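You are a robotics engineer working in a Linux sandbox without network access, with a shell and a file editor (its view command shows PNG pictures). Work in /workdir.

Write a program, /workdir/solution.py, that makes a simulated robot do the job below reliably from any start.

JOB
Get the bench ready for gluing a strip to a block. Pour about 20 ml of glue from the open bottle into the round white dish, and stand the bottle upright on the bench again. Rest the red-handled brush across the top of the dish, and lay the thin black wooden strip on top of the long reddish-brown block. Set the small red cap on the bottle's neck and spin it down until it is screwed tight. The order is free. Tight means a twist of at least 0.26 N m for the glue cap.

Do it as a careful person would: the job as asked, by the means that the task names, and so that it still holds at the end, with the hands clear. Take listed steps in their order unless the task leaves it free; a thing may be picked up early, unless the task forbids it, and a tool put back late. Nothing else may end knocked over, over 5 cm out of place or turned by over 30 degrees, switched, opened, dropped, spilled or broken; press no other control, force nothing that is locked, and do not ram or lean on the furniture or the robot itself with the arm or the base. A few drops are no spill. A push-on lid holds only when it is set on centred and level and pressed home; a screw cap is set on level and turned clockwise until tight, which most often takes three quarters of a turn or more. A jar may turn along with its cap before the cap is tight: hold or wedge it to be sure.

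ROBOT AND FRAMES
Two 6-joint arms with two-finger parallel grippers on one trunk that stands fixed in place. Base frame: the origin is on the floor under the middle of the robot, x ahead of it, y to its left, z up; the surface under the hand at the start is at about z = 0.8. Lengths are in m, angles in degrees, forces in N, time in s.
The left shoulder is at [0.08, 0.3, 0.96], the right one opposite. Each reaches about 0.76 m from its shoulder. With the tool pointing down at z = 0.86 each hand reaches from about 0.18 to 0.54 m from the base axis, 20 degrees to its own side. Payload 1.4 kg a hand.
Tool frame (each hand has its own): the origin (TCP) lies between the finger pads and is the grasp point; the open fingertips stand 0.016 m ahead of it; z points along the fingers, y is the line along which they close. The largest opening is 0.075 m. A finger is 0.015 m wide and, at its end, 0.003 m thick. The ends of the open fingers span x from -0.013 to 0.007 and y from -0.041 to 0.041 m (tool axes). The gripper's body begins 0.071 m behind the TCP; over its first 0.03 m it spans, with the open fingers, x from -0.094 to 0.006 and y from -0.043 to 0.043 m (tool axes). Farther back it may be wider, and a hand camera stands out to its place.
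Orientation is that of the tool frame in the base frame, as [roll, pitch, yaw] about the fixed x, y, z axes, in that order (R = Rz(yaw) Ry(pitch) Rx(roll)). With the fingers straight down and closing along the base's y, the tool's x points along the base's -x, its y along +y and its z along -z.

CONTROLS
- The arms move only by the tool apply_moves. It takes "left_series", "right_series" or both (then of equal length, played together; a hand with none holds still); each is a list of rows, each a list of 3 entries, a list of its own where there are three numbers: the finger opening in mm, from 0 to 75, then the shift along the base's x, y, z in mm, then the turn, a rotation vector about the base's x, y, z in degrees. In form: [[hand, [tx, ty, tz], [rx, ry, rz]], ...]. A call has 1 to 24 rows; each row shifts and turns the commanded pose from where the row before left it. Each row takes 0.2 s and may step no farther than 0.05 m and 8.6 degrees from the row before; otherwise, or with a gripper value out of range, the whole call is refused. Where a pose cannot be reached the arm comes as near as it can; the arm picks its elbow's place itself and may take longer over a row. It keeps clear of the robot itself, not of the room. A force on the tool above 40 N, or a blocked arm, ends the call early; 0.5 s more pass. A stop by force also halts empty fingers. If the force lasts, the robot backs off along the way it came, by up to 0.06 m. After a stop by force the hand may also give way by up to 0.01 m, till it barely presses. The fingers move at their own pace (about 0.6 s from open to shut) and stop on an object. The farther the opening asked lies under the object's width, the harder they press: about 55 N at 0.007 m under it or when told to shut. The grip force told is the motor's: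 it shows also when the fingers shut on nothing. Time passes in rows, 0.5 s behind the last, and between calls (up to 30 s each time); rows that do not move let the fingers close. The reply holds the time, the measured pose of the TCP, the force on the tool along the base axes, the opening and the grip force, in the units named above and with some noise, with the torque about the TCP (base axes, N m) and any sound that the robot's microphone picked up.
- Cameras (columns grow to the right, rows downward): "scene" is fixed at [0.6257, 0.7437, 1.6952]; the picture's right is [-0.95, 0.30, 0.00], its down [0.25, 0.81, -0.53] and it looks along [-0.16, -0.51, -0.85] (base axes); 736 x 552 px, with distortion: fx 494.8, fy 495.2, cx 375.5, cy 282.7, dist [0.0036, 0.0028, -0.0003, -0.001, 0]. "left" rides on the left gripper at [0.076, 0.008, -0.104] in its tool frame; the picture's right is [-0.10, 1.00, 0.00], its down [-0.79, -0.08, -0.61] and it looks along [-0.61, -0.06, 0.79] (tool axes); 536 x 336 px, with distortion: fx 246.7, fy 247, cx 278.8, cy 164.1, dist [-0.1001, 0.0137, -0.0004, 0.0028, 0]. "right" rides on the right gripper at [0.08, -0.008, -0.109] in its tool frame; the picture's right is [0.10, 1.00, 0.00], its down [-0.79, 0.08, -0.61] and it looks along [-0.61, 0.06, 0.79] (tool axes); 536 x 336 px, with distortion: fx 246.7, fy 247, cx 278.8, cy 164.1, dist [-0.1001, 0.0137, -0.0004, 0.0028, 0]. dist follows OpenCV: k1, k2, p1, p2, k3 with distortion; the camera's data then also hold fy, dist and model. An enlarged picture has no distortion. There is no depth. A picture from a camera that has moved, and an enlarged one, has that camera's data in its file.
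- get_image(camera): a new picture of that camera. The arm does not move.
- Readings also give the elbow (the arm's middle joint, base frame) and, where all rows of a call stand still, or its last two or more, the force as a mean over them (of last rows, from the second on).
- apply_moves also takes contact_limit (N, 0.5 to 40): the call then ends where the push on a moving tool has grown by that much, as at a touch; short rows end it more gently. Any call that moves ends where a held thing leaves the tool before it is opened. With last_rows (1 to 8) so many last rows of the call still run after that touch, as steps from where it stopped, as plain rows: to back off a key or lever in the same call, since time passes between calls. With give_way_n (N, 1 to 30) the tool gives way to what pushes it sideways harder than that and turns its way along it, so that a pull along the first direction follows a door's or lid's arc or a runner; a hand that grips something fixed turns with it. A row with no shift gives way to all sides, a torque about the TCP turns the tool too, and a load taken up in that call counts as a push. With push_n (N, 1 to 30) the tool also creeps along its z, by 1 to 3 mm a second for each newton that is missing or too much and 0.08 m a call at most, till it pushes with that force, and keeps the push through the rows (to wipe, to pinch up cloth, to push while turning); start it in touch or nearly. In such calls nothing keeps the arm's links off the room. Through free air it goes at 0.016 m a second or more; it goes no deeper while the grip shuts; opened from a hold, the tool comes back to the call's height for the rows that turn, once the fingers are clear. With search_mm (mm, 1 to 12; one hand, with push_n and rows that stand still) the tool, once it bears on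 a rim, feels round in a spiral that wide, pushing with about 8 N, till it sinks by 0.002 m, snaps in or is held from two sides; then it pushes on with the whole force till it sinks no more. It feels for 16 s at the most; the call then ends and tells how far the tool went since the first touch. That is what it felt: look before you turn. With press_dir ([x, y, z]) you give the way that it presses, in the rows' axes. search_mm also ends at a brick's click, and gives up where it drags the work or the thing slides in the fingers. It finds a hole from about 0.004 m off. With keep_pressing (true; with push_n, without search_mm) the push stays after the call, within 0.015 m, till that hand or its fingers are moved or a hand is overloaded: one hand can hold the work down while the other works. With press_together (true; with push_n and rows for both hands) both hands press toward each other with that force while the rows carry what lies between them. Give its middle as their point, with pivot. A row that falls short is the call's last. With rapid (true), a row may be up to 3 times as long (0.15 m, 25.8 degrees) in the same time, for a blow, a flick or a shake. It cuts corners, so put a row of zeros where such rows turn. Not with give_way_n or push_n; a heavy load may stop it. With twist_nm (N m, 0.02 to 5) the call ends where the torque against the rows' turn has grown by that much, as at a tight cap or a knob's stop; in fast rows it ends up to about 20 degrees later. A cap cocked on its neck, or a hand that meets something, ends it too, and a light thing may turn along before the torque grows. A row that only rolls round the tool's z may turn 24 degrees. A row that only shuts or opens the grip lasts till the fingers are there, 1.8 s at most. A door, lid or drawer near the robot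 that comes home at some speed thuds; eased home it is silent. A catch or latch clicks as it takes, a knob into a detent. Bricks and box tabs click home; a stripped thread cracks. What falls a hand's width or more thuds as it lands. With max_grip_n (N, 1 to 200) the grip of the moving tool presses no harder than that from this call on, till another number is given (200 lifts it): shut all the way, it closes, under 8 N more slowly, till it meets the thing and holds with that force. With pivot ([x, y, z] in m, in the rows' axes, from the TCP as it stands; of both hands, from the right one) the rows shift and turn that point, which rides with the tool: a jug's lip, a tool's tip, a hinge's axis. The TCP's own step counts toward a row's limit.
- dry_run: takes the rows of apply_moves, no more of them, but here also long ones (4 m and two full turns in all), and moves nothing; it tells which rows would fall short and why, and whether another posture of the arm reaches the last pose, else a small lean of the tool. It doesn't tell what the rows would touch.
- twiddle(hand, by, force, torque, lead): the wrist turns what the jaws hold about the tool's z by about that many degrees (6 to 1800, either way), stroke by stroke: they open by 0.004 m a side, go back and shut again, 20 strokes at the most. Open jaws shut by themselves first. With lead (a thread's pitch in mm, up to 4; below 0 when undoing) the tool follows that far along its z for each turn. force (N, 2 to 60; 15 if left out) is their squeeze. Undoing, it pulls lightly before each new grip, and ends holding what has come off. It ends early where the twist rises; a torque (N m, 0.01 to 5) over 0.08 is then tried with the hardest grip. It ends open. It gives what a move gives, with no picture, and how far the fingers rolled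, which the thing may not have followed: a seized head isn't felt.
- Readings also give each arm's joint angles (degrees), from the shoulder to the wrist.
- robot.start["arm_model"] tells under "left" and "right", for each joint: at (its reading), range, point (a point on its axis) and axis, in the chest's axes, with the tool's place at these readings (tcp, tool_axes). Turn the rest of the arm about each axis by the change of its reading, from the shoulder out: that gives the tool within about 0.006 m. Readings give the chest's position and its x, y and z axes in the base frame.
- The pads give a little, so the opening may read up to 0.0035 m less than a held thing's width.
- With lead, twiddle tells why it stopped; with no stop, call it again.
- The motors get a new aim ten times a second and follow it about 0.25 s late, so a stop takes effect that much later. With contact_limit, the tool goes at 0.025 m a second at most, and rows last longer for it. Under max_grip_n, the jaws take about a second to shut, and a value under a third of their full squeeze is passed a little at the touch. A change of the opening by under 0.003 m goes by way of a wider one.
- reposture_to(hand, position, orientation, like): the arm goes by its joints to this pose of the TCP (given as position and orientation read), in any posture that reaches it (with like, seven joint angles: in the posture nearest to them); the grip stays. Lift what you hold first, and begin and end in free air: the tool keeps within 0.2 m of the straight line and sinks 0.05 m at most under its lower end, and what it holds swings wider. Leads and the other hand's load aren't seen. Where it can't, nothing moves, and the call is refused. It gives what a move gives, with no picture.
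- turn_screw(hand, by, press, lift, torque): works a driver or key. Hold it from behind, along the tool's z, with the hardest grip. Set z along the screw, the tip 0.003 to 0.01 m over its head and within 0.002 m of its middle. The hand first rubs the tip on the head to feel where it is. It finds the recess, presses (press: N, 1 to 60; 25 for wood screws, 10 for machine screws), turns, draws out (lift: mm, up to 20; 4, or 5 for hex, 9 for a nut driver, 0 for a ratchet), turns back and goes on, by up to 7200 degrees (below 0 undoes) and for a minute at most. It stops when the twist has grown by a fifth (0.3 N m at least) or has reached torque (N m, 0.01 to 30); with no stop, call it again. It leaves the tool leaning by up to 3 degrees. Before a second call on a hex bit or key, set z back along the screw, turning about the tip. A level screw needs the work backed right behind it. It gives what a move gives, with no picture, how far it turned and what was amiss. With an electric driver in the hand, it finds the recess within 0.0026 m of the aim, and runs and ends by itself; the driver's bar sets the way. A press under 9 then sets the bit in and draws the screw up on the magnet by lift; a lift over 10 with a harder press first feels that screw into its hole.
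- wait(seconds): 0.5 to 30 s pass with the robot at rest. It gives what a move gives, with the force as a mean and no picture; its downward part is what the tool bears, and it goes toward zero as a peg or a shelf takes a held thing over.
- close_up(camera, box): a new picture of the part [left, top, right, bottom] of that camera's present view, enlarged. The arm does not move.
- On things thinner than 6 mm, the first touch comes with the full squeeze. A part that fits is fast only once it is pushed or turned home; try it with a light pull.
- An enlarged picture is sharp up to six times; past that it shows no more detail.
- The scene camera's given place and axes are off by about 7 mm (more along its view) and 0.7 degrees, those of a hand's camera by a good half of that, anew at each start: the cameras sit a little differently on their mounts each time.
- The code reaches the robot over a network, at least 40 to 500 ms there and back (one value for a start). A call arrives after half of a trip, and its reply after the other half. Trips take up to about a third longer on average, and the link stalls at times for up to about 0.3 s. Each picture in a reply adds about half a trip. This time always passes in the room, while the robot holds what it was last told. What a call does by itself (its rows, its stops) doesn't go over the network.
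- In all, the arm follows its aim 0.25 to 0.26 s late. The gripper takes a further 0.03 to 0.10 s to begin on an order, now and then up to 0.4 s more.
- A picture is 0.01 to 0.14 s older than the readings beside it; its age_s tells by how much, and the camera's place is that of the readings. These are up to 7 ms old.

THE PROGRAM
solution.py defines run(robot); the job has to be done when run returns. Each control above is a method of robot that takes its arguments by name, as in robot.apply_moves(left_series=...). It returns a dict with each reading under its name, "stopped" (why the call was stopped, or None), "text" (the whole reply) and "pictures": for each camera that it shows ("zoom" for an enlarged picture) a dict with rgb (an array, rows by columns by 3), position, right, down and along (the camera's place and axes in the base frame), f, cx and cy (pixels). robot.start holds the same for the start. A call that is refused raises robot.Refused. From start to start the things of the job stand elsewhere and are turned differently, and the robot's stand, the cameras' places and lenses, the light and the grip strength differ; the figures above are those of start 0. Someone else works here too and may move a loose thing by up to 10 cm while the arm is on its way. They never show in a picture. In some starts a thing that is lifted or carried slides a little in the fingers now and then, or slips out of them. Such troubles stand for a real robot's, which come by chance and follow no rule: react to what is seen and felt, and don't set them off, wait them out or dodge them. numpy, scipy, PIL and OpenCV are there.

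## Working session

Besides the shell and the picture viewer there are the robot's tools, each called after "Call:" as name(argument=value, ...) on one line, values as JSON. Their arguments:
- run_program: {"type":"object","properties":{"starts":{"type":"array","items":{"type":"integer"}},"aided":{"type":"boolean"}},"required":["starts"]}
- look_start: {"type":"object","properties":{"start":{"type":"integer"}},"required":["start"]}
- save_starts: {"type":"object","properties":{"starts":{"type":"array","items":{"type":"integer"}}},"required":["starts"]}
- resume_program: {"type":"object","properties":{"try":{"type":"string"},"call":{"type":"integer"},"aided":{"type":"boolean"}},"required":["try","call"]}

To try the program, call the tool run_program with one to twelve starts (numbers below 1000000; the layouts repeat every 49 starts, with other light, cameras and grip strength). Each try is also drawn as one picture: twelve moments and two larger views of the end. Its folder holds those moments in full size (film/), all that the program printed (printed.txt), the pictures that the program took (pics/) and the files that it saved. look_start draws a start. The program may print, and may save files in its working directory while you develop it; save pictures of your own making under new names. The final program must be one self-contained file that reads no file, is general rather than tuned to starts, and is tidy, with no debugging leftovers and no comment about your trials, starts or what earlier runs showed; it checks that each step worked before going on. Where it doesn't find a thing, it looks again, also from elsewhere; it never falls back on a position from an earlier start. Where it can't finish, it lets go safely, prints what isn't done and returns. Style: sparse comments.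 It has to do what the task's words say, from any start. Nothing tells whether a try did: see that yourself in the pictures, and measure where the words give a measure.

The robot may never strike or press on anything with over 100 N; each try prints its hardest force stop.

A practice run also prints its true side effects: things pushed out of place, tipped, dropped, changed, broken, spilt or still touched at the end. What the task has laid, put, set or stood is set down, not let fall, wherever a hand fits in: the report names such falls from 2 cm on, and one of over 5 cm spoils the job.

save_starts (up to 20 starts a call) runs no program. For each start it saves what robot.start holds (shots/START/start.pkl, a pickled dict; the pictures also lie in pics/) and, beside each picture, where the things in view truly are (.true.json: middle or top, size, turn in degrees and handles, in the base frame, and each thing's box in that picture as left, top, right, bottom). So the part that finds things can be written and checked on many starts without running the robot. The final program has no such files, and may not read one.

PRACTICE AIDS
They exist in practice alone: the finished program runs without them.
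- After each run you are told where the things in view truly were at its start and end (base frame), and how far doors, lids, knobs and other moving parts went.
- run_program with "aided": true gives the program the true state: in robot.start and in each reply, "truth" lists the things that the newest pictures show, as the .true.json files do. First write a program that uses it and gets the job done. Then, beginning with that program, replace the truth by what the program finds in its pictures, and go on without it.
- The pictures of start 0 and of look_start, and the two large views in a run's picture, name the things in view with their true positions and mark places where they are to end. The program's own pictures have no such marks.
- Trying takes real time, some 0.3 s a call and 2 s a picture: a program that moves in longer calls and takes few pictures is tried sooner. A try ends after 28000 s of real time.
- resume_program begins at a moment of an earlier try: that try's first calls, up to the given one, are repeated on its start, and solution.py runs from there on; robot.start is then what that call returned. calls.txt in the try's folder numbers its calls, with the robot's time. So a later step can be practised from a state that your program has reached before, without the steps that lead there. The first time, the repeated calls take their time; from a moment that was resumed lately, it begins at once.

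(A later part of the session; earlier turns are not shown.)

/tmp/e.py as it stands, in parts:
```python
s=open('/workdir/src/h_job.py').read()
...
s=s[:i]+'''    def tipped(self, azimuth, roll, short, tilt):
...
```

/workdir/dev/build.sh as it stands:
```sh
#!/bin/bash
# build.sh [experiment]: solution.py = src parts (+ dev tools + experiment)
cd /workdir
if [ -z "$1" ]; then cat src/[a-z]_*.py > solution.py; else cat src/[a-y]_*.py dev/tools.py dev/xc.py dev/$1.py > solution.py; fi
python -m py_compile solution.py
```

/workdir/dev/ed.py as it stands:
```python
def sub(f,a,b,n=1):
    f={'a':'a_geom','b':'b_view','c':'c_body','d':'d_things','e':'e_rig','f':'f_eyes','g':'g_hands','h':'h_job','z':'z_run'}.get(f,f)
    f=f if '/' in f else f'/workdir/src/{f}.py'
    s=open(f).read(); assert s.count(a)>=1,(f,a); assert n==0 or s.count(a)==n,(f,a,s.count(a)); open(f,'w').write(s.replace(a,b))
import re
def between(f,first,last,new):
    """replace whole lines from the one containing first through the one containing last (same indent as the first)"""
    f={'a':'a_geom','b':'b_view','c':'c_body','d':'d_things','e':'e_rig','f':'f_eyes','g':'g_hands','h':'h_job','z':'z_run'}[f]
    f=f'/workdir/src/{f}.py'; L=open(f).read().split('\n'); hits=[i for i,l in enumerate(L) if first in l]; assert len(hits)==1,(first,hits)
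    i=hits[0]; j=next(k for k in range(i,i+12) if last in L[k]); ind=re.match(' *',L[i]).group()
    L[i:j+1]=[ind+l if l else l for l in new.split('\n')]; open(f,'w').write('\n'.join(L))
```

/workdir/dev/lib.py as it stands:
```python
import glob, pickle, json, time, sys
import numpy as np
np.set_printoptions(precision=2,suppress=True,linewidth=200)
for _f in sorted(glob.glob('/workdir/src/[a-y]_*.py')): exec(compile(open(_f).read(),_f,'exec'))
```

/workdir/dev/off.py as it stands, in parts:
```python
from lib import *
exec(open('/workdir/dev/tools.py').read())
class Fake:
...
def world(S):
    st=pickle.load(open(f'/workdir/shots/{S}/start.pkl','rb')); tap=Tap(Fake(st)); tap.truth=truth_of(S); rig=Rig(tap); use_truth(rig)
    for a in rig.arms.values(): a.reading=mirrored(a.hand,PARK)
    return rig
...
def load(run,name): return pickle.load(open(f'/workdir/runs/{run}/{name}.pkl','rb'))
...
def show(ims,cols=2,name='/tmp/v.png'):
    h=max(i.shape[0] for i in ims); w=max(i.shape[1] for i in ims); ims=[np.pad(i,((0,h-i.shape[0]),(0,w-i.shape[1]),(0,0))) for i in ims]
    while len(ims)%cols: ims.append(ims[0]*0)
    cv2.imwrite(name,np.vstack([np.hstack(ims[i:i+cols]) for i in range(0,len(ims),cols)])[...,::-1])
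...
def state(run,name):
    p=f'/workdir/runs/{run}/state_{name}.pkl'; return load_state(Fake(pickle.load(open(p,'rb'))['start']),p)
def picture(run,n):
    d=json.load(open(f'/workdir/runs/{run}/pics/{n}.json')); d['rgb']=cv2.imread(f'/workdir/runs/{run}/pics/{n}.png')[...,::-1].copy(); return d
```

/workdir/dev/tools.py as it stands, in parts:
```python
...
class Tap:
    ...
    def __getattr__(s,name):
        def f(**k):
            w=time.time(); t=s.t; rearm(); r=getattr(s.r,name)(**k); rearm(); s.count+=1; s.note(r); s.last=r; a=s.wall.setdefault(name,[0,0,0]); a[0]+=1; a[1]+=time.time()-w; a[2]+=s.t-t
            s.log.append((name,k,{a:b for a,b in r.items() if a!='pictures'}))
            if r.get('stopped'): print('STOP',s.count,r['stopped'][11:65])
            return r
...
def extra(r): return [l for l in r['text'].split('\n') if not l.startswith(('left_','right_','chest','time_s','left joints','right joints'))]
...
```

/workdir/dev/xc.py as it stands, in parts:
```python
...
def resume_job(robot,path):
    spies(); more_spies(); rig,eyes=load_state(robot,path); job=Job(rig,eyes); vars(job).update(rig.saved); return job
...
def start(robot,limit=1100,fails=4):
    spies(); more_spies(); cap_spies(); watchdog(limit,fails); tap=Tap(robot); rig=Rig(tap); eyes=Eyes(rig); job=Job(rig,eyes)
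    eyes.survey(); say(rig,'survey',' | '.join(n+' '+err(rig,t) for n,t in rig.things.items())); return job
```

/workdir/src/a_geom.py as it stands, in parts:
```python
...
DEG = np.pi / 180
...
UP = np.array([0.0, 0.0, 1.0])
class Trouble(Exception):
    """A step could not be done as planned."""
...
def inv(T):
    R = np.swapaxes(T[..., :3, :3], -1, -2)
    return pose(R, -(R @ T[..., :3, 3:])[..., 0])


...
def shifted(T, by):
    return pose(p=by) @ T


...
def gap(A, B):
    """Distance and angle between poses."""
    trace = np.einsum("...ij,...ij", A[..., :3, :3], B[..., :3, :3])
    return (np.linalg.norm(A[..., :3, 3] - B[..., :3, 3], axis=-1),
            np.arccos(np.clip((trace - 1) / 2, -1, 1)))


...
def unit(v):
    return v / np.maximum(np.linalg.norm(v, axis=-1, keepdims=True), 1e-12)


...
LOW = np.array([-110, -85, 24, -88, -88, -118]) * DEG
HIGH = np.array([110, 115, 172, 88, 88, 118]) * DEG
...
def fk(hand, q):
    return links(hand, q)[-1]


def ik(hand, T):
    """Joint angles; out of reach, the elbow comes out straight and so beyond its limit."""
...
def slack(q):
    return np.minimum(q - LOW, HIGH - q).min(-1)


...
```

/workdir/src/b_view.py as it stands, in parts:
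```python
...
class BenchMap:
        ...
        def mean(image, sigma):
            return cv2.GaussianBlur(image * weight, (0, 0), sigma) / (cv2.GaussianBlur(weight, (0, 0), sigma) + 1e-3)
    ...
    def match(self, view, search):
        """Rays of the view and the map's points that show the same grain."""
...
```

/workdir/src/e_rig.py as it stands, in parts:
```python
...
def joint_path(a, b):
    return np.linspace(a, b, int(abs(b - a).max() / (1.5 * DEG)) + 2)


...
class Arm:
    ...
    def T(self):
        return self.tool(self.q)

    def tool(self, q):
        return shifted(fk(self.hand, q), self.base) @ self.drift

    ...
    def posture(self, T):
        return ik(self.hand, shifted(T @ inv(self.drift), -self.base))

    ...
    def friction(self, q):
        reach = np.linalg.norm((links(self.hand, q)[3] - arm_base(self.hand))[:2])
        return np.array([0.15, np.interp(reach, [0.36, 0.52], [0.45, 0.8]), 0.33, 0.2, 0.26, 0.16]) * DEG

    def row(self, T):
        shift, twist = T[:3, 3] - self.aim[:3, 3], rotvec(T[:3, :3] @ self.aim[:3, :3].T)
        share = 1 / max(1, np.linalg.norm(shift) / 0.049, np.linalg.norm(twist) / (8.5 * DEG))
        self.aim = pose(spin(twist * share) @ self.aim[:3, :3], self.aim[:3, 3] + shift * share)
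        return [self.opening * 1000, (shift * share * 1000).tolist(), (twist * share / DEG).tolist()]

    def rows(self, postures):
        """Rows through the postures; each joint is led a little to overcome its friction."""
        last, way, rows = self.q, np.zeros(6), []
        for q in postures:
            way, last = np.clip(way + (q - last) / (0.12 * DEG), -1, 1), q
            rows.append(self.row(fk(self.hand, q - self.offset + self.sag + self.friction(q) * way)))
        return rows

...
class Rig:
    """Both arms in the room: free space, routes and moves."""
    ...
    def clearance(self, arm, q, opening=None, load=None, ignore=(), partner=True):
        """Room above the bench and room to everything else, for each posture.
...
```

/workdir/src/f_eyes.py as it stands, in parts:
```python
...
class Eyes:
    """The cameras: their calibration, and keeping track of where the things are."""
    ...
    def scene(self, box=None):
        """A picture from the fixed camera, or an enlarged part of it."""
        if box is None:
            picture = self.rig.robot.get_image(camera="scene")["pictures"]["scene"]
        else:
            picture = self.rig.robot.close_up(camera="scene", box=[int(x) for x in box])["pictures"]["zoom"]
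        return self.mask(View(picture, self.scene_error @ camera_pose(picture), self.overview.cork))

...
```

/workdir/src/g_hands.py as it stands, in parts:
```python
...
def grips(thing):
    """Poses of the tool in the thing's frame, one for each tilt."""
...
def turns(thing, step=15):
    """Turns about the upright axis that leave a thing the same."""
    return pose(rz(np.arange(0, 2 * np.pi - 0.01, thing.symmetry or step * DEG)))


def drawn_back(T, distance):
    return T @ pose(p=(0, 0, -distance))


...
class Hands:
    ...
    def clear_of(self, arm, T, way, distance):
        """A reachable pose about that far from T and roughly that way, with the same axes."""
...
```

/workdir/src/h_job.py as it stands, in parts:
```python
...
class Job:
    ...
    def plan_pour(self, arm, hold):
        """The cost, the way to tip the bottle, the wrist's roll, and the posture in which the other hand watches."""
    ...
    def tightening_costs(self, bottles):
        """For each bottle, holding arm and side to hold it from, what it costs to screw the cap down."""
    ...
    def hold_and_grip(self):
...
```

```bash
cd /workdir; sed -n 1,170p src/e_rig.py; sed -n 203,261p src/e_rig.py; cat src/c_body.py
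```

```text
# ---------------------------------------------------------------- moving

PARK = np.array([15, -45, 118, 55, 0, 0]) * DEG
SURVEY = np.array([[6, 11, 105, 30, 20, -92], [2, 23, 77, 74, -2, -61], [-17, 19, 84, 60, -26, -17],
                   [-10, 25, 74, 61, 14, 29], [-18, 25, 75, 73, -14, 60]]) * DEG


def mirrored(hand, q):
    return q * np.array([SIDE[hand], 1, 1, 1, SIDE[hand], SIDE[hand]])


def joint_path(a, b):
    return np.linspace(a, b, int(abs(b - a).max() / (1.5 * DEG)) + 2)


def pace(hand, path, speed):
    """Postures one row apart, in runs short enough for one call that each ease in and out."""
    T = fk(hand, path)
    distance, angle = gap(T[:-1], T[1:])
    cost = np.max([distance / 0.034, angle / (6 * DEG), abs(np.diff(path, axis=0)).max(1) / (7 * DEG)], 0)
    at = np.r_[0, np.cumsum(cost / speed + 1e-9)]
    calls = int(at[-1] / 20) + 1
    count = int(np.ceil(at[-1] / calls + 0.7))
    share = np.cumsum([min(k + 1, count - k, 2) for k in range(count)], dtype=float)
    return [np.array([np.interp((k + share / share[-1]) * at[-1] / calls, at, joint) for joint in path.T]).T
            for k in range(calls)]


class Arm:
    """One arm: its readings, what has been learnt about their errors, and what it holds."""

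    def __init__(self, hand, start):
        self.hand = hand
        self.offset, self.base, self.drift = np.zeros(6), np.zeros(3), np.eye(4)
        self.sag = np.zeros(6)
        self.aim = read_pose(start, hand)
        self.mount = inv(self.aim) @ camera_pose(start["pictures"][hand])
        self.opening = 0.075
        self.held = self.hold = self.first_hold = self.hold_bias = None
        self.update(start)

    def update(self, reply):
        self.reading = read_joints(reply, self.hand)
        self.width = reply[self.hand + "_gripper_width"]
        self.moment = np.array(reply[self.hand + "_moment"])
        self.follow()

    def follow(self):
        if self.held:
            self.held.T = self.T @ self.hold

    @property
    def q(self):
        return self.reading + self.offset

    @property
    def T(self):
        return self.tool(self.q)

    def tool(self, q):
        return shifted(fk(self.hand, q), self.base) @ self.drift

    def drift_to(self, T):
        """The drift with which the present readings would mean this pose."""
        return inv(shifted(fk(self.hand, self.q), self.base)) @ T

    def posture(self, T):
        return ik(self.hand, shifted(T @ inv(self.drift), -self.base))

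    def line(self, A, B):
        distance, angle = gap(A, B)
        return self.posture(blend(A, B, np.linspace(0, 1, int(max(distance / 0.008, angle / (2 * DEG))) + 2)))

    def levelled(self, q):
        """The nearest posture with the wrist in the same place in which the load leans by less than 50 degrees."""
        T = self.tool(q)
        wrist = carry(T, -TOOL)[0]
        R = spin(box(*[np.arange(-900, 901, 100)] * 2, [0])) @ T[:3, :3]
        near = self.posture(pose(R, wrist + R @ TOOL))
        good = (lean(R @ self.hold[:3, :3]) < 50 * DEG) & (slack(near) > 2 * DEG)
        return near[np.argmin(np.linalg.norm(near - q, axis=1) + 9 * ~good)]

    def friction(self, q):
        reach = np.linalg.norm((links(self.hand, q)[3] - arm_base(self.hand))[:2])
        return np.array([0.15, np.interp(reach, [0.36, 0.52], [0.45, 0.8]), 0.33, 0.2, 0.26, 0.16]) * DEG

    def row(self, T):
        shift, twist = T[:3, 3] - self.aim[:3, 3], rotvec(T[:3, :3] @ self.aim[:3, :3].T)
        share = 1 / max(1, np.linalg.norm(shift) / 0.049, np.linalg.norm(twist) / (8.5 * DEG))
        self.aim = pose(spin(twist * share) @ self.aim[:3, :3], self.aim[:3, 3] + shift * share)
        return [self.opening * 1000, (shift * share * 1000).tolist(), (twist * share / DEG).tolist()]

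    def rows(self, postures):
        """Rows through the postures; each joint is led a little to overcome its friction."""
        last, way, rows = self.q, np.zeros(6), []
        for q in postures:
            way, last = np.clip(way + (q - last) / (0.12 * DEG), -1, 1), q
            rows.append(self.row(fk(self.hand, q - self.offset + self.sag + self.friction(q) * way)))
        return rows

    def learn(self, wanted):
        short = wanted - self.q
        self.sag = np.clip(self.sag + short - 0.5 * np.clip(short, -0.4 * DEG, 0.4 * DEG), -5 * DEG, 5 * DEG)

    def lose_aim(self):
        self.aim = fk(self.hand, self.reading + self.sag)

    def still(self, count):
        return [[self.opening * 1000, [0, 0, 0], [0, 0, 0]] for _ in range(count)]

    def spheres(self, q=None, opening=None):
        q = self.q if q is None else q
        hand = gripper_spheres(max(self.width, self.opening) if opening is None else opening, self.mount[:3, 3])
        centres, radii = link_spheres(self.hand, q)
        return np.concatenate([carry(self.tool(q), hand[:, :3]), centres + self.base], -2), np.r_[hand[:, 3], radii]


class Rig:
    """Both arms in the room: free space, routes and moves."""

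    def __init__(self, robot):
        self.robot = robot
        self.arms = {hand: Arm(hand, robot.start) for hand in SIDE}
        self.things = make_things()
        self.low = self.high = None
        self.random = np.random.default_rng(0)

    def other(self, arm):
        return self.arms["left" if arm.hand == "right" else "right"]

    def call(self, name, **arguments):
        reply = getattr(self.robot, name)(**arguments)
        for arm in self.arms.values():
            arm.update(reply)
        return reply

    def play(self, paths, speed=1.0, rest=0, touching=False):
        """Follow one path of postures for each arm."""
        runs = {arm: pace(arm.hand, path, speed) for arm, path in paths.items()}
        for k in range(max(map(len, runs.values()))):
            rows = {arm: arm.rows(run[k]) for arm, run in runs.items() if k < len(run)}
            count = min(max(map(len, rows.values())) + rest * all(k + 1 >= len(run) for run in runs.values()), 24)
            series = {arm.hand + "_series": own + arm.still(count - len(own)) for arm, own in rows.items()}
            stopped = self.call("apply_moves", **series)["stopped"]
            for arm in rows:
                if stopped:
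                    arm.lose_aim()
                elif not touching:
                    arm.learn(runs[arm][k][-1])
            if stopped:
                self.call("wait", seconds=0.7)
                raise Trouble(f"a move was stopped: {stopped}")

    def slide(self, arm, T, speed=0.6, rest=0, touching=False):
        path = arm.line(arm.T, T)
        if slack(path).min() < min(slack(arm.q), 0) - 2 * DEG:
            raise Trouble("a straight move leaves the arm's reach")
        self.play({arm: path}, speed, rest, touching)

    def settle(self, arm, T, within=0.0015, tries=5):
        for _ in range(tries):
            distance, angle = gap(arm.T, T)
            if distance < within and angle < within * 10:
                break
            self.slide(arm, T, 0.5, rest=1)

    def fingers(self, arm, opening, **options):
        arm.opening = opening
        return self.call("apply_moves", **{arm.hand + "_series": arm.still(2)}, **options)

    def passable(self, arm, path, margin):
        if slack(path).min() < min(1.5 * DEG, slack(path[0]), slack(path[-1])) - 0.5 * DEG:
            return False
        T = arm.tool(path)
        if arm.held and arm.held.name == "bottle":
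            tilt = lean(T @ arm.hold)
            if tilt.max() > max(tilt[0], tilt[-1], 56 * DEG) + 2 * DEG:
                return False
        distance, angle = gap(T[:-1], T[1:])
        run = np.r_[0, np.cumsum(distance + 0.05 * angle)]
        for room, need in zip(self.clearance(arm, path), (0.02, margin)):
            near_ends = np.minimum(room[0] + 0.15 * run, room[-1] + 0.15 * (run[-1] - run))
            if (room < np.minimum(need, near_ends) - 0.002).any():
                return False
        return True

    def routes(self, arm, goal):
        """Paths to a posture, the short and low ones first."""
        start = arm.q
        A, B = arm.tool(start), arm.tool(goal)
        yield joint_path(start, goal)
        yield arm.line(A, B)
        for height, back in [(0.85, 0), (0.875, 0), (0.91, 0), (0.91, 0.05), (0.96, 0), (0.96, 0.06), (1.02, 0.04)]:
            ends = []
            for T in (A, B):
                inward = unit((arm_base(arm.hand) - T[:3, 3]) * [1, 1, 0])
                ends.append(arm.line(T, shifted(T, UP * max(height - T[2, 3], 0) + back * inward)))
            yield np.vstack([ends[0], joint_path(ends[0][-1], ends[1][-1]), ends[1][::-1]])
            yield np.vstack([ends[0], arm.line(arm.tool(ends[0][-1]), arm.tool(ends[1][-1])), ends[1][::-1]])
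            if arm.held and arm.held.name == "bottle":
                stops = [ends[0][-1], *map(arm.levelled, np.linspace(ends[0][-1], ends[1][-1], 5)[1:-1]), ends[1][-1]]
                yield np.vstack([ends[0], *map(joint_path, stops, stops[1:]), ends[1][::-1]])
        for k in range(200):
            vias = []
            for T in (A, B):
                R = rz(self.random.normal(0, 0.3)) @ T[:3, :3]
                vias.append(arm.posture(pose(R, T[:3, 3] + self.random.normal([-0.03, 0, 0.06], 0.03 + k / 4000))))
            if self.random.random() < 0.3:
                vias.insert(1, mirrored(arm.hand, SURVEY[2] + self.random.normal(0, 0.25, 6)))
            if slack(np.array(vias)).min() > 2 * DEG:
                stops = [start] + vias + [goal]
                yield np.vstack(list(map(joint_path, stops, stops[1:])))

    def travel(self, arm, goal, speed=1.0, rest=1):
        """Go to a pose or a posture by a free route."""
        goal = arm.posture(goal) if goal.shape == (4, 4) else goal
        for margin in (0.022, 0.008):
            for path in self.routes(arm, goal):
                if self.passable(arm, path, margin):
                    return self.play({arm: path}, speed if margin > 0.01 else min(speed, 0.5), rest)
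        raise Trouble(f"no free route for the {arm.hand} arm")

    def park(self, arm):
        goal = mirrored(arm.hand, PARK)
        if abs(arm.q - goal).max() > 8 * DEG:
            self.travel(arm, goal, rest=0)
            arm.drift = np.eye(4)


# ---------------------------------------------------------------- the robot's shape

# Slices of a finger: z, far edge in x, thickness. Its near edge is at x = 0.007.
FINGER = np.array([[16, -7, 3], [8, -15, 4.5], [0, -23, 6], [-8, -31, 8.5], [-19, -42, 13], [-32, -56, 19],
                   [-46, -94, 25], [-64, -94, 25]]) / 1000
TIP = np.array([0.0065, 0.0017, 0.0157])


def box(x, y, z):
    return np.stack(mesh(x, y, z), -1) / 1000


def gripper_parts(opening):
    """Convex pieces of the hand in the tool frame."""
    parts = [box([-94, 4], [-46, 46], [-88, -64]), box([-76, -12], [-31, 31], [-200, -88]),
             box([-94, 7], [-opening * 500 - 25, opening * 500 + 25], [-72, -57])]
    for side in (1, -1):
        slices = [[[x, side * (opening / 2 + y), z] for x in (0.007, far) for y in (0, thick)]
                  for z, far, thick in FINGER]
        parts += [np.array(a + b) for a, b in zip(slices, slices[1:])]
    return parts


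def gripper_spheres(opening, lens):
    """Rows of centre and radius that cover the hand and its camera, the fingertips first."""
    spheres = []
    for z, far, thick in FINGER:
        count = int((0.007 - far) / (0.007 + 0.2 * (0.016 - z))) + 2
        spheres += [[x, side * (opening / 2 + y), z, 0] for side in (1, -1) for x in np.linspace(far, 0.007, count)
                    for y in ((0, thick) if z < 0.01 else (thick / 2,))]
    spheres += [[x, y, -0.076, 0.012] for x in (-0.08, -0.055, -0.03, -0.006) for y in (-0.036, -0.012, 0.012, 0.036)]
    spheres += [[-0.044, 0, z, 0.031] for z in (-0.105, -0.13, -0.155, -0.178)] + [[-0.082, 0, -0.1, 0.018]]
    spheres += [[x, 0, -0.12, 0.011] for x in (0.0, 0.02, 0.04, 0.06)]
    return np.array(spheres + [[*(lens + [0.007, 0, -0.009]), 0.019]])


def link_spheres(hand, q):
    """Centres (per posture) and radii that cover the arm from the wrist to the shoulder."""
    shoulder, elbow, pitch, centre, W, _ = links(hand, q)
    motor = -W[..., 0]
    spheres = [(centre + 0.05 * motor, 0.035), (centre + 0.066 * motor, 0.035), ((centre + pitch) / 2, 0.036),
               (pitch, 0.042)]
    spheres += [(elbow + t * (pitch - elbow), 0.046) for t in (0, 0.2, 0.4, 0.6, 0.8)]
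    spheres += [(shoulder + t * (elbow - shoulder), 0.045) for t in (0.66, 0.33)]
    return np.stack([centre for centre, _ in spheres], -2), [radius for _, radius in spheres]


def find_fingertips(views, expected):
    """Pixels of the two open fingertips: what stays dark while the cork passes behind."""
    warm = []
    for view in views:
        level = view.rgb[..., 0].astype(np.float32) - view.rgb[..., 2]
        cork = view.colour("cork")
        around = cv2.GaussianBlur(level * cork, (0, 0), 12) / (cv2.GaussianBlur(cork, (0, 0), 12) + 0.01)
        near = cv2.GaussianBlur(cork, (0, 0), 12) > 0.15
        warm.append(np.where(near, np.clip(level / np.maximum(around, 15), 0, 1), np.nan).astype(np.float32))
    warm = np.sort(np.nan_to_num(warm), 0)[-2 if len(views) > 2 else -1:].mean(0)
    tips = []
    for u, v in np.round(expected).astype(int):
        patch = cv2.resize(warm[v - 30:v + 45, u - 35:u + 35], None, fx=4, fy=4, interpolation=cv2.INTER_CUBIC)
        count, labels, stats, _ = cv2.connectedComponentsWithStats((patch < 0.5).astype(np.uint8))
        if count < 2:
            return None
        rows, columns = np.nonzero(labels == 1 + np.argmax(stats[1:, 4]))
        top = rows <= rows.min() + 5
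        if rows.min() == 0 or np.ptp(columns[top]) > 40:
            return None
        tips.append([u - 35 + (columns[top].mean() - 1.5) / 4, v - 30 + (rows.min() - 2) / 4])
    return np.array(tips)
```

```bash
cd /workdir/runs/066_start111; ls pics | tail -40 | tr '\n' ' '; cd /workdir/dev; python - <<'E'
from off import *
import os
fs=sorted(f for f in os.listdir('/workdir/runs/066_start111/pics') if f.endswith('png'))
print(len(fs))
rig,eyes=state('066_start111','204_tighten'); job=Job(rig,eyes)
b=job.bottle
costs=job.tightening_costs(b.T[None])[0]; k,t=np.unravel_index(np.argmin(costs),costs.shape); print(b.place,costs.min(),k,t)
arm=job.hands.arms[k]; T=b.T@turns(b,10)[t]@grips(b)[0]
print(arm.hand,'now',arm.q/DEG)
for nm,X in [('pre',job.hands.clear_of(arm,T,unit(UP-T[:3,2]),0.1)),('60',job.hands.clear_of(arm,T,-T[:3,2],0.06)),('20',drawn_back(T,.02)),('0',T)]:
    q=arm.posture(X); print(nm,X[:3,3],q/DEG,slack(q)/DEG,rig.clearance(arm,q[None],0.075,ignore=(b,job.cap)))
E
```

```text
283_zoom.json 283_zoom.png 284_zoom.json 284_zoom.png 285_zoom.json 285_zoom.png 286_zoom.json 286_zoom.png 287_zoom.json 287_zoom.png 291_right.json 291_right.png 292_zoom.json 292_zoom.png 299_right.json 299_right.png 303_zoom.json 303_zoom.png 304_zoom.json 304_zoom.png 305_zoom.json 305_zoom.png 306_zoom.json 306_zoom.png 309_right.json 309_right.png 311_right.json 311_right.png 314_right.json 314_right.png 323_right.json 323_right.png 327_right.json 327_right.png 329_right.json 329_right.png 332_right.json 332_right.png 341_right.json 341_right.png 97
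[ 0.34 -0.25  0.8 ] 0.10038053019082543 1 26
right now [ -0.91  -0.39 111.52  61.99 -26.04 -73.54]
pre [ 0.34 -0.3   0.95] [-28.82  29.81 103.32  80.89 -46.02  47.09] 7.105435543802836 (array([0.1]), array([0.05]))
60 [ 0.34 -0.3   0.89] [-29.27  36.85 106.43  71.14 -45.76  46.55] 16.862942587756734 (array([0.04]), array([0.05]))
20 [ 0.34 -0.27  0.87] [-24.06  36.6  112.97  60.08 -48.53  53.04] 27.916698273447302 (array([0.02]), array([0.04]))
0 [ 0.34 -0.25  0.86] [-21.29  36.78 115.9   54.15 -49.84  56.78] 33.85123773513052 (array([0.01]), array([0.04]))
```

```bash
cd /workdir/dev; cat > x22.py <<'E'
def run(robot):
    job=resume_job(robot,'/workdir/runs/066_start111/state_204_tighten.pkl'); rig=job.rig
    play=Rig.play
    def p(s,paths,speed=1.,rest=0,touching=False):
        play(s,paths,speed,rest,touching)
        for a,path in paths.items():
            r=s.robot.last; b=s.robot.truth['bottle']
            print(s.robot.count,a.hand,'want',(path[-1]/DEG).round(),'got',(a.q/DEG).round(),'TCP',a.T[:3,3].round(3).tolist(),'sag',(a.sag/DEG).round(1),'raw',r[a.hand+'_joint angles'],'b',b['centre'],b['tilt'],extra(r)[1:3],'room',np.round(np.min(s.clearance(a,path),1)*1000))
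    Rig.play=p
    try: job.hold_and_grip()
    except Trouble as e: print('T',e)
E
./build.sh x22
```

```text
(no output)
```

Call:
resume_program(try="066_start111", call=204, aided=true)

```text
start 111: the program ran to its end; ended at 317 s after 12 calls; force stops 0; side effects: glue is still touched; glue/cap is still touched; picture: runs/067_start111/film.png
truly, at the start (base frame, m): glue bottle middle [0.602, 0.0, 0.857], turned 28.0 degrees; glue dish middle [0.717, -0.23, 0.817], turned 149.0 degrees; cork-faced assembly bench top [0.49, -0.03, 0.8], turned -180.0 degrees; glue brush middle [0.51, 0.22, 0.808], turned 15.0 degrees; ebony strip middle [0.338, -0.148, 0.803], turned -94.0 degrees; mahogany block middle [0.49, -0.259, 0.809], turned 80.0 degrees; glue cap middle [0.521, 0.07, 0.812], turned -180.0 degrees; felt buffing block middle [0.691, 0.09, 0.815], turned -180.0 degrees
truly, at the end (base frame, m): glue bottle middle [0.335, -0.234, 0.86], turned 36.0 degrees; glue dish middle [0.717, -0.23, 0.817], turned 149.0 degrees; cork-faced assembly bench top [0.49, -0.03, 0.8], turned -180.0 degrees; glue brush middle [0.51, 0.22, 0.808], turned 15.0 degrees; ebony strip middle [0.491, -0.26, 0.821], turned -100.0 degrees; mahogany block middle [0.49, -0.259, 0.809], turned 80.0 degrees; glue cap middle [0.331, -0.216, 0.908], turned -130.0 degrees
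207 right want [-29.  30. 103.  81. -46.  47.] got [-15.  31.  87.  85. -35.  -7.] TCP [0.341, -0.284, 0.951] sag [-5.  -0.5  5.  -3.9 -5.   5. ] raw [-15.2, 30.4, 0.0, 87.1, 87.5, 55.2, -3.9] b [0.339, -0.253, 0.857] 0 [] room [92. 30.]
210 right want [-29.  36. 107.  71. -47.  47.] got [-22.  43.  93.  87. -46.  -6.] TCP [0.33, -0.284, 0.909] sag [-5.  -1.2  5.  -5.  -5.   5. ] raw [-21.4, 42.5, 0.0, 92.7, 88.9, 44.7, -2.8] b [0.341, -0.252, 0.858] 2 [] room [44. 21.]
213 right want [-23.  36. 114.  60. -49.  54.] got [-16.  40. 100.  77. -53.   1.] TCP [0.338, -0.24, 0.905] sag [-5.   0.8  5.  -5.  -1.3  5. ] raw [-15.7, 40.2, 0.0, 99.4, 79.5, 37.1, 4.2] b [0.345, -0.232, 0.86] 21 [] room [19.  1.]
216 right want [-20.  42.  94.  85. -51.  -4.] got [-14.  34. 102.  74. -49. -16.] TCP [0.328, -0.245, 0.905] sag [-5.   5.  -2.4  5.  -2.7  5. ] raw [-14.1, 34.2, 0.0, 101.4, 75.8, 41.1, -12.1] b [0.335, -0.234, 0.86] 20 [] room [31. -9.]
T the bottle has moved
```

```bash
cd /workdir/dev; cat > x22.py <<'E'
def run(robot):
    job=resume_job(robot,'/workdir/runs/066_start111/state_204_tighten.pkl'); rig=job.rig; arm=rig.arms['right']
    goal=np.array([-28.82,29.81,103.32,80.89,-46.02,47.09])*DEG
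    import copy
    a=copy.copy(arm); rows=[]
    path=joint_path(arm.q,goal)[::4]
    for q in list(path[1:])+[goal]: rows.append(a.row(fk('right',q-arm.offset)))
    r=robot.dry_run(right_series=rows[:24]); print(len(rows),r['text'][:1500]); print({k:v for k,v in r.items() if k not in('text','pictures','truth')})
    call=Rig.call
    def c(s,name,**k):
        r=call(s,name,**k); print(name,extra(r)); return r
    Rig.call=c
    rig.play({arm:joint_path(arm.q,goal)},1,2)
    print(arm.q/DEG)
    robot.get_image(camera='scene')
E
./build.sh x22
```

```text
(no output)
```

Call:
resume_program(try="066_start111", call=204, aided=true)

```text
start 111: the program ran to its end; ended at 302 s after 4 calls; force stops 0; side effects: none; picture: runs/068_start111/film.png
truly, at the start (base frame, m): glue bottle middle [0.602, 0.0, 0.857], turned 28.0 degrees; glue dish middle [0.717, -0.23, 0.817], turned 149.0 degrees; cork-faced assembly bench top [0.49, -0.03, 0.8], turned -180.0 degrees; glue brush middle [0.51, 0.22, 0.808], turned 15.0 degrees; ebony strip middle [0.338, -0.148, 0.803], turned -94.0 degrees; mahogany block middle [0.49, -0.259, 0.809], turned 80.0 degrees; glue cap middle [0.521, 0.07, 0.812], turned -180.0 degrees; felt buffing block middle [0.691, 0.09, 0.815], turned -180.0 degrees
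truly, at the end (base frame, m): glue bottle middle [0.339, -0.253, 0.857], turned 32.0 degrees; glue dish middle [0.717, -0.23, 0.817], turned 149.0 degrees; cork-faced assembly bench top [0.49, -0.03, 0.8], turned -180.0 degrees; glue brush middle [0.51, 0.22, 0.808], turned 15.0 degrees; ebony strip middle [0.491, -0.26, 0.821], turned -100.0 degrees; mahogany block middle [0.49, -0.259, 0.809], turned 80.0 degrees; glue cap middle [0.339, -0.253, 0.908], turned -133.0 degrees
21 every row is in reach
{'stopped': None, 'every row is in reach': ''}
apply_moves []
apply_moves []
[-28.78  29.77 103.13  80.89 -45.43  47.26]
```

```bash
cd /workdir/dev; cat > x22.py <<'E'
def run(robot):
    job=resume_job(robot,'/workdir/runs/066_start111/state_204_tighten.pkl'); rig=job.rig; arm=rig.arms['right']
    call=Rig.call
    def c(s,name,**k):
        if name=='apply_moves' and len(k.get('right_series',[]))>3: print('DRY',robot.dry_run(right_series=k['right_series'])['text'][:900])
        r=call(s,name,**k); print(name,len(k.get('right_series',[])),(arm.q/DEG).round(),'aim',(ik('right',arm.aim)/DEG).round(),extra(r)); return r
    Rig.call=c
    play=Rig.play
    def p(s,paths,speed=1.,rest=0,touching=False):
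        for a,path in paths.items():
            print((path[::len(path)//12+1]/DEG).round()); print('sag',a.sag/DEG)
        play(s,paths,speed,rest,touching); raise Trouble('x')
    Rig.play=p
    try: job.hold_and_grip()
    except Trouble as e: print('T',e)
E
./build.sh x22
```

```text
(no output)
```

Call:
resume_program(try="066_start111", call=204, aided=true)

```text
start 111: the program ran to its end; ended at 301 s after 5 calls; force stops 0; side effects: none; picture: runs/069_start111/film.png
truly, at the start (base frame, m): glue bottle middle [0.602, 0.0, 0.857], turned 28.0 degrees; glue dish middle [0.717, -0.23, 0.817], turned 149.0 degrees; cork-faced assembly bench top [0.49, -0.03, 0.8], turned -180.0 degrees; glue brush middle [0.51, 0.22, 0.808], turned 15.0 degrees; ebony strip middle [0.338, -0.148, 0.803], turned -94.0 degrees; mahogany block middle [0.49, -0.259, 0.809], turned 80.0 degrees; glue cap middle [0.521, 0.07, 0.812], turned -180.0 degrees; felt buffing block middle [0.691, 0.09, 0.815], turned -180.0 degrees
truly, at the end (base frame, m): glue bottle middle [0.339, -0.253, 0.857], turned 32.0 degrees; glue dish middle [0.717, -0.23, 0.817], turned 149.0 degrees; cork-faced assembly bench top [0.49, -0.03, 0.8], turned -180.0 degrees; glue brush middle [0.51, 0.22, 0.808], turned 15.0 degrees; ebony strip middle [0.491, -0.26, 0.821], turned -100.0 degrees; mahogany block middle [0.49, -0.259, 0.809], turned 80.0 degrees; glue cap middle [0.339, -0.253, 0.908], turned -133.0 degrees
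apply_moves 2 [ -1.  -0. 111.  62. -26. -74.] aim [ -1.  -1. 111.  65. -26. -70.] []
[[ -1.  -0. 111.  62. -26. -74.]
 [ -2.   6. 105.  67. -26. -62.]
 [ -4.  12.  99.  72. -27. -51.]
 [ -6.  18.  94.  77. -29. -40.]
 [ -9.  23.  90.  81. -31. -29.]
 [-12.  28.  88.  84. -33. -19.]
 [-15.  31.  87.  86. -35.  -9.]
 [-18.  33.  88.  87. -37.   2.]
 [-21.  34.  91.  87. -40.  13.]
 [-24.  33.  95.  85. -42.  25.]
 [-27.  31. 100.  83. -45.  38.]]
sag [ 0.12 -0.03 -0.3   0.09  0.11 -0.17]
DRY every row is in reach
apply_moves 15 [-13.  29.  87.  85. -33. -16.] aim [-13.  29.  86.  87. -33. -12.] []
DRY right hand would fall short: row 4 (row 4: joint 4 at its end (1 is at the shoulder); short by 0.003 m and 6.0 degrees; another posture of the arm reaches the last pose)
apply_moves 17 [-16.  31.  88.  85. -35.  -6.] aim [-29.  29. 103.  83. -46.  51.] ['right hand out of reach, approached as far as the arm can: row 4 (row 4: joint 4 at its end (1 is at the shoulder); short by 0.003 m and 6.0 degrees)']
T x
```

```bash
cd /workdir/dev; python - <<'E'
from off import *
for S in (0,13,47):
    st=pickle.load(open(f'/workdir/shots/{S}/start.pkl','rb'))
    for h in ('left','right'):
        m=st['arm_model'][h]
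        print(S,h,[j['range'] for j in m['joints']] if 'joints' in m else m)
E
grep -n "offset" ../src/*.py | head -20; grep -l "out of reach" ../runs/*/printed.txt | head
```

```text
0 left {'at': [0.32, 26.67, 0.0, 93.15, 59.99, 90.35, -0.23], 'range': [[-148.0, 173.0], [-88.0, 118.0], [0.0, 0.0], [2.0, 175.0], [-88.0, 88.0], [2.0, 178.0], [-118.0, 118.0]], 'point': [[0.06, 0.3, -0.0409], [0.08, 0.2999, 0.0], [0.08, 0.2999, 0.0], [0.1985, 0.2992, 0.2359], [0.4409, 0.2978, 0.1662], [0.4806, 0.2976, 0.0923], [0.4413, 0.2981, 0.0569]], 'axis': [[0.0, 0.0, -1.0], [0.0057, 1.0, 0.0], [0.0, 0.0, 0.0], [0.0057, 1.0, 0.0], [0.0057, 1.0, 0.0], [1.0, -0.0057, 0.0034], [-0.0034, -0.0061, 1.0]], 'slides': [False, False, False, False, False, False, False], 'tcp': [0.3977, 0.2993, -0.0743], 'tool_axes': [[-1.0, 0.0096, -0.0034], [0.0096, 0.9999, 0.0061], [0.0034, 0.0061, -1.0]]}
0 right {'at': [0.28, 26.81, 0.0, 93.26, 59.77, 90.41, -0.2], 'range': [[-148.0, 173.0], [-88.0, 118.0], [0.0, 0.0], [2.0, 175.0], [-88.0, 88.0], [2.0, 178.0], [-118.0, 118.0]], 'point': [[0.06, -0.3, -0.0409], [0.08, -0.2999, 0.0], [0.08, -0.2999, 0.0], [0.1991, -0.2993, 0.2356], [0.4412, -0.2981, 0.1648], [0.4809, -0.2979, 0.0909], [0.4415, -0.2984, 0.0555]], 'axis': [[0.0, 0.0, 1.0], [-0.0049, 1.0, 0.0], [0.0, 0.0, 0.0], [-0.0049, 1.0, 0.0], [-0.0049, 1.0, 0.0], [-1.0, -0.0049, -0.0027], [0.0027, -0.0071, -1.0]], 'slides': [False, False, False, False, False, False, False], 'tcp': [0.3978, -0.2997, -0.0756], 'tool_axes': [[-1.0, -0.0084, -0.0026], [-0.0083, 0.9999, -0.0071], [0.0027, -0.0071, -1.0]]}
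13 left {'at': [0.11, 26.76, 0.0, 93.1, 59.59, 90.64, -0.22], 'range': [[-148.0, 173.0], [-88.0, 118.0], [0.0, 0.0], [2.0, 175.0], [-88.0, 88.0], [2.0, 178.0], [-118.0, 118.0]], 'point': [[0.06, 0.3, -0.0409], [0.08, 0.2999, 0.0], [0.08, 0.2999, 0.0], [0.1989, 0.2997, 0.2357], [0.4412, 0.2992, 0.1658], [0.4814, 0.2992, 0.0922], [0.4423, 0.2996, 0.0565]], 'axis': [[0.0, 0.0, -1.0], [0.002, 1.0, 0.0], [0.0, 0.0, 0.0], [0.002, 1.0, 0.0], [0.002, 1.0, 0.0], [1.0, -0.002, 0.0097], [-0.0097, -0.0111, 0.9999]], 'slides': [False, False, False, False, False, False, False], 'tcp': [0.3995, 0.3013, -0.0749], 'tool_axes': [[-0.9999, 0.0057, -0.0096], [0.0056, 0.9999, 0.0112], [0.0097, 0.0111, -0.9999]]}
13 right {'at': [0.25, 26.83, 0.0, 93.28, 60.01, 90.46, -0.31], 'range': [[-148.0, 173.0], [-88.0, 118.0], [0.0, 0.0], [2.0, 175.0], [-88.0, 88.0], [2.0, 178.0], [-118.0, 118.0]], 'point': [[0.06, -0.3, -0.0409], [0.08, -0.2999, 0.0], [0.08, -0.2999, 0.0], [0.1991, -0.2994, 0.2356], [0.4412, -0.2983, 0.1646], [0.4805, -0.2982, 0.0905], [0.4409, -0.2986, 0.0553]], 'axis': [[0.0, 0.0, 1.0], [-0.0043, 1.0, 0.0], [0.0, 0.0, 0.0], [-0.0043, 1.0, 0.0], [-0.0043, 1.0, 0.0], [-1.0, -0.0043, 0.0021], [-0.002, -0.008, -1.0]], 'slides': [False, False, False, False, False, False, False], 'tcp': [0.3967, -0.3001, -0.0756], 'tool_axes': [[-1.0, -0.0097, 0.0021], [-0.0097, 0.9999, -0.008], [-0.002, -0.008, -1.0]]}
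47 left {'at': [0.31, 26.7, 0.0, 93.22, 60.09, 89.68, -0.24], 'range': [[-148.0, 173.0], [-88.0, 118.0], [0.0, 0.0], [2.0, 175.0], [-88.0, 88.0], [2.0, 178.0], [-118.0, 118.0]], 'point': [[0.06, 0.3, -0.0409], [0.08, 0.2999, 0.0], [0.08, 0.2999, 0.0], [0.1986, 0.2992, 0.2359], [0.4409, 0.2979, 0.1657], [0.4804, 0.2977, 0.0917], [0.4409, 0.2977, 0.0564]], 'axis': [[0.0, 0.0, -1.0], [0.0054, 1.0, 0.0], [0.0, 0.0, 0.0], [0.0054, 1.0, 0.0], [0.0054, 1.0, 0.0], [1.0, -0.0054, -0.0001], [0.0001, 0.0057, 1.0]], 'slides': [False, False, False, False, False, False, False], 'tcp': [0.3969, 0.2974, -0.0746], 'tool_axes': [[-1.0, 0.0095, 0.0], [0.0095, 0.9999, -0.0057], [-0.0001, -0.0057, -1.0]]}
47 right {'at': [0.2, 26.79, 0.0, 93.32, 59.96, 90.31, -0.23], 'range': [[-148.0, 173.0], [-88.0, 118.0], [0.0, 0.0], [2.0, 175.0], [-88.0, 88.0], [2.0, 178.0], [-118.0, 118.0]], 'point': [[0.06, -0.3, -0.0409], [0.08, -0.2999, 0.0], [0.08, -0.2999, 0.0], [0.199, -0.2995, 0.2357], [0.441, -0.2986, 0.1647], [0.4804, -0.2985, 0.0906], [0.4409, -0.2989, 0.0554]], 'axis': [[0.0, 0.0, 1.0], [-0.0035, 1.0, 0.0], [0.0, 0.0, 0.0], [-0.0035, 1.0, 0.0], [-0.0035, 1.0, 0.0], [-1.0, -0.0035, 0.0013], [-0.0013, -0.0054, -1.0]], 'slides': [False, False, False, False, False, False, False], 'tcp': [0.3967, -0.2999, -0.0756], 'tool_axes': [[-1.0, -0.0076, 0.0013], [-0.0076, 1.0, -0.0054], [-0.0013, -0.0054, -1.0]]}
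../src/e_rig.py:34:        self.offset, self.base, self.drift = np.zeros(6), np.zeros(3), np.eye(4)
../src/e_rig.py:54:        return self.reading + self.offset
../src/e_rig.py:98:            rows.append(self.row(fk(self.hand, q - self.offset + self.sag + self.friction(q) * way)))
../src/f_eyes.py:110:            """Joint offsets, the shift that leaves the first reading nearly true, and the camera's mount."""
../src/f_eyes.py:118:                offset, base, mount = known[arms.index(arm)]
../src/f_eyes.py:119:                yield shifted(fk(arm.hand, reading + offset + play), base) @ mount
../src/f_eyes.py:140:            arm.offset, arm.base, arm.mount = errors_of(x, k)
../src/h_job.py:81:        rays, offsets = unit(lenses[:, None] - wall), centres - wall[:, :, None]
../src/h_job.py:82:        along = np.maximum(np.einsum("lwi,lwci->lwc", rays, offsets), 0)
../src/h_job.py:83:        return ((offsets ** 2).sum(-1) - along ** 2 > radii ** 2).all(-1).mean(1)
../runs/021_start11/printed.txt
../runs/044_start76/printed.txt
../runs/044_start83/printed.txt
../runs/046_start11/printed.txt
../runs/048_start11/printed.txt
../runs/052_start88/printed.txt
../runs/069_start111/printed.txt
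```

```bash
cd /workdir/dev; python - <<'E'
from off import *
O=[]
for p in sorted(glob.glob('/workdir/runs/0[56][0-9]_start*/state_*_lay_strip.pkl'))[-70:]:
    d=pickle.load(open(p,'rb'))
    for h in ('left','right'): O.append(d['arms'][h]['offset']/DEG)
O=np.array(O); print(len(O),O.mean(0),O.std(0),O.min(0),O.max(0))
E
grep -n "slack(" ../src/*.py | cut -c1-170; grep -h "out of reach" ../runs/0[2-5]*/printed.txt | cut -c1-200
```

```text
86 [ 0.06  0.25  0.23 -0.22  0.2  -0.47] [0.34 0.11 0.17 1.93 1.27 2.12] [-0.7  -0.23 -0.25 -5.91 -2.77 -7.99] [1.14 0.44 0.66 4.17 2.71 3.81]
../src/a_geom.py:177:def slack(q):
../src/e_rig.py:80:        good = (lean(R @ self.hold[:3, :3]) < 50 * DEG) & (slack(near) > 2 * DEG)
../src/e_rig.py:156:        if slack(path).min() < min(slack(arm.q), 0) - 2 * DEG:
../src/e_rig.py:204:        if slack(path).min() < min(1.5 * DEG, slack(path[0]), slack(path[-1])) - 0.5 * DEG:
../src/e_rig.py:242:            if slack(np.array(vias)).min() > 2 * DEG:
../src/f_eyes.py:297:        q = q[slack(q) > 5 * DEG]
../src/f_eyes.py:301:        cost = ramp(slack(q), 25 * DEG, 0) ** 2 + ramp(floor, 0.12, 0.02) ** 2 + ramp(room, 0.05, 0.01) ** 2
../src/g_hands.py:66:        spare = np.min([slack(q), slack(back) + 2 * DEG, slack(up) + 2 * DEG], 0)
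../src/g_hands.py:193:        good = (slack(q) > 2 * DEG) & (room > min(0.012, room.max() - 0.001))
../src/g_hands.py:281:            if self.room(thing, goal[None], support)[0] > 0.004 and slack(arm.posture(goal @ inv(arm.hold))) > 0:
../src/h_job.py:59:        smooth = (slack(q).min(1) > 3 * DEG) & (abs(np.diff(q, axis=1)).max((1, 2)) < 35 * DEG)
../src/h_job.py:65:        cost = ramp(slack(q).min(1), 16 * DEG, 2 * DEG) ** 2
[65] TROUBLE rest_brush the brush is out of reach
lay_strip: the strip is out of reach
lay_strip: the strip is out of reach
rest_brush: the brush is out of reach
rest_brush: the brush is out of reach
rest_brush: the brush is out of reach
rest_brush: the brush is out of reach
rest_brush: the brush is out of reach
rest_brush: the brush is out of reach
    raise Trouble(f"the {thing.name} is out of reach")
<run_path>.Trouble: the brush is out of reach
b15l16:[the commanded pose i z56 tilt0] b40:[the brush is out of reach z0 tilt0] s30l0:ok19s b15:[the brush is out of reach z0 tilt0] b40:[the brush is out of reach z0 tilt0] c30l1:ok20s b15:[the brus
```

```bash
cd /workdir/dev; cat > /tmp/e.py <<'E'
import sys,re; sys.path.insert(0,'/workdir/dev')
from ed import *
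sub('a','''def slack(q):
    return np.minimum(q - LOW, HIGH - q).min(-1)


''','')
for f in ('e_rig','f_eyes','g_hands','h_job'):
    p=f'/workdir/src/{f}.py'; s=open(p).read(); s=re.sub(r'(?<![\w.])slack\(','arm.slack(',s); open(p,'w').write(s)
sub('e','(arm.slack(near) > 2','(self.slack(near) > 2')
sub('e','''    def line(self, A, B):''','''    def slack(self, q):
        """How far postures stay from the joints' ends, in truth and as the motors count."""
        return np.minimum(q - LOW - np.maximum(self.offset, 0), HIGH - q + np.minimum(self.offset, 0)).min(-1)

    def line(self, A, B):''')
sub('e','''            rows.append(self.row(fk(self.hand, q - self.offset + self.sag + self.friction(q) * way)))
''','''            command = q - self.offset + self.sag + self.friction(q) * way
            command[3:] = np.clip(command[3:], LOW[3:] + DEG, HIGH[3:] - DEG)
            rows.append(self.row(fk(self.hand, command)))
''')
sub('e','''            stopped = self.call("apply_moves", **series)["stopped"]
''','''            reply = self.call("apply_moves", **series)
            stopped = reply["stopped"] or "out of reach" in reply["text"] and "a row fell short"
''')
E
python /tmp/e.py; cd ..; awk 'length>120{print FILENAME": "FNR}' src/*.py; grep -n "slack" src/*.py | cut -c1-160; grep -n "slack" dev/tools.py dev/xc.py dev/off.py
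```

```text
src/e_rig.py:70:    def slack(self, q):
src/e_rig.py:84:        good = (lean(R @ self.hold[:3, :3]) < 50 * DEG) & (self.slack(near) > 2 * DEG)
src/e_rig.py:163:        if arm.slack(path).min() < min(arm.slack(arm.q), 0) - 2 * DEG:
src/e_rig.py:211:        if arm.slack(path).min() < min(1.5 * DEG, arm.slack(path[0]), arm.slack(path[-1])) - 0.5 * DEG:
src/e_rig.py:249:            if arm.slack(np.array(vias)).min() > 2 * DEG:
src/f_eyes.py:297:        q = q[arm.slack(q) > 5 * DEG]
src/f_eyes.py:301:        cost = ramp(arm.slack(q), 25 * DEG, 0) ** 2 + ramp(floor, 0.12, 0.02) ** 2 + ramp(room, 0.05, 0.01) ** 2
src/g_hands.py:66:        spare = np.min([arm.slack(q), arm.slack(back) + 2 * DEG, arm.slack(up) + 2 * DEG], 0)
src/g_hands.py:193:        good = (arm.slack(q) > 2 * DEG) & (room > min(0.012, room.max() - 0.001))
src/g_hands.py:281:            if self.room(thing, goal[None], support)[0] > 0.004 and arm.slack(arm.posture(goal @ inv(arm.hold))) > 0:
src/h_job.py:59:        smooth = (arm.slack(q).min(1) > 3 * DEG) & (abs(np.diff(q, axis=1)).max((1, 2)) < 35 * DEG)
src/h_job.py:65:        cost = ramp(arm.slack(q).min(1), 16 * DEG, 2 * DEG) ** 2
```

```bash
cd /workdir/dev; cat > /tmp/e.py <<'E'
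import sys,re; sys.path.insert(0,'/workdir/dev')
from ed import *
sub('e','''            stopped = reply["stopped"] or "out of reach" in reply["text"] and "a row fell short"
''','''            astray = any((np.array(gap(arm.T, arm.tool(runs[arm][k][-1]))) > ASTRAY).any() for arm in rows)
            short = "out of reach" in reply["text"] or (astray and not touching)
            stopped = reply["stopped"] or ("the arm fell short" if short else None)
''')
sub('e','''PARK = np.array([15''','''ASTRAY = (0.04, 10 * DEG)
PARK = np.array([15''')
sub('/workdir/dev/tools.py','''            if r.get('stopped'): print(''','''            if 'out of reach' in r.get('text',''): print('SHORT',s.count,extra(r))
            if r.get('stopped'): print(''')
E
python /tmp/e.py; cat > a_tmp2.py <<'E'
from off import *
rng=np.random.default_rng(0)
for S in (47,13,11):
    out=[]
    for k in range(10):
        rig=world(S); eyes=Eyes(rig); job=Job(rig,eyes)
        for a in rig.arms.values(): a.offset=rng.normal(0,1,6)*np.array([.3,.1,.2,2.2,1.4,2.6])*DEG
        job.bottle.T=None; hold=inv(grips(job.bottle)[0]); job.dish.T=shifted(job.dish.T,np.r_[rng.normal(0,.003,2),0])
        r=min(((*job.plan_pour(a,hold),a.hand) for a in rig.arms.values()),key=lambda r:r[0])
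        out.append(f'{r[0]:.1f}/{r[1][0]/DEG if r[1] is not None else 0:.0f}')
    print(S,' '.join(out),flush=True)
E
python a_tmp2.py
```

```text
47 2.7/108 2.7/108 2.7/108 2.7/108 3.5/108 3.0/108 3.1/108 2.9/108 3.2/108 2.7/108
13 2.5/108 2.9/96 2.6/108 2.7/108 2.6/108 2.6/108 2.5/108 2.9/96 2.9/108 2.4/108
11 1.8/144 1.3/136 1.4/144 1.5/144 1.7/128 1.6/144 1.7/144 1.5/144 1.2/136 1.6/144
```

```bash
cd /workdir/dev; python - <<'E'
from off import *
import os,re
ims=[]
for run in ('066_start96','066_start194'):
    L=[l for l in open(f'/workdir/runs/{run}/log.txt') if ' glue ' in l]
    fs=sorted(f for f in os.listdir(f'/workdir/runs/{run}/pics') if f.endswith('zoom.png'))
    calls=[l.split() for l in open(f'/workdir/runs/{run}/calls.txt')]
    z=[int(c[0]) for c in calls if c[-1]=='close_up']
    print(len(fs),len(z))
    for l in L[-8:]:
        n=int(re.match(r'\[(\d+)',l).group(1)); f=fs[z.index(n)]
        im=cv2.imread(f'/workdir/runs/{run}/pics/{f}')[...,::-1]; im=cv2.resize(im,(320,int(320*im.shape[0]/im.shape[1]))).copy()
        cv2.putText(im,' '.join(l.split()[3:6]),(4,18),0,.6,(0,255,255),2); ims.append(im)
show(ims,4)
E
```

```text
23 23
19 19
```

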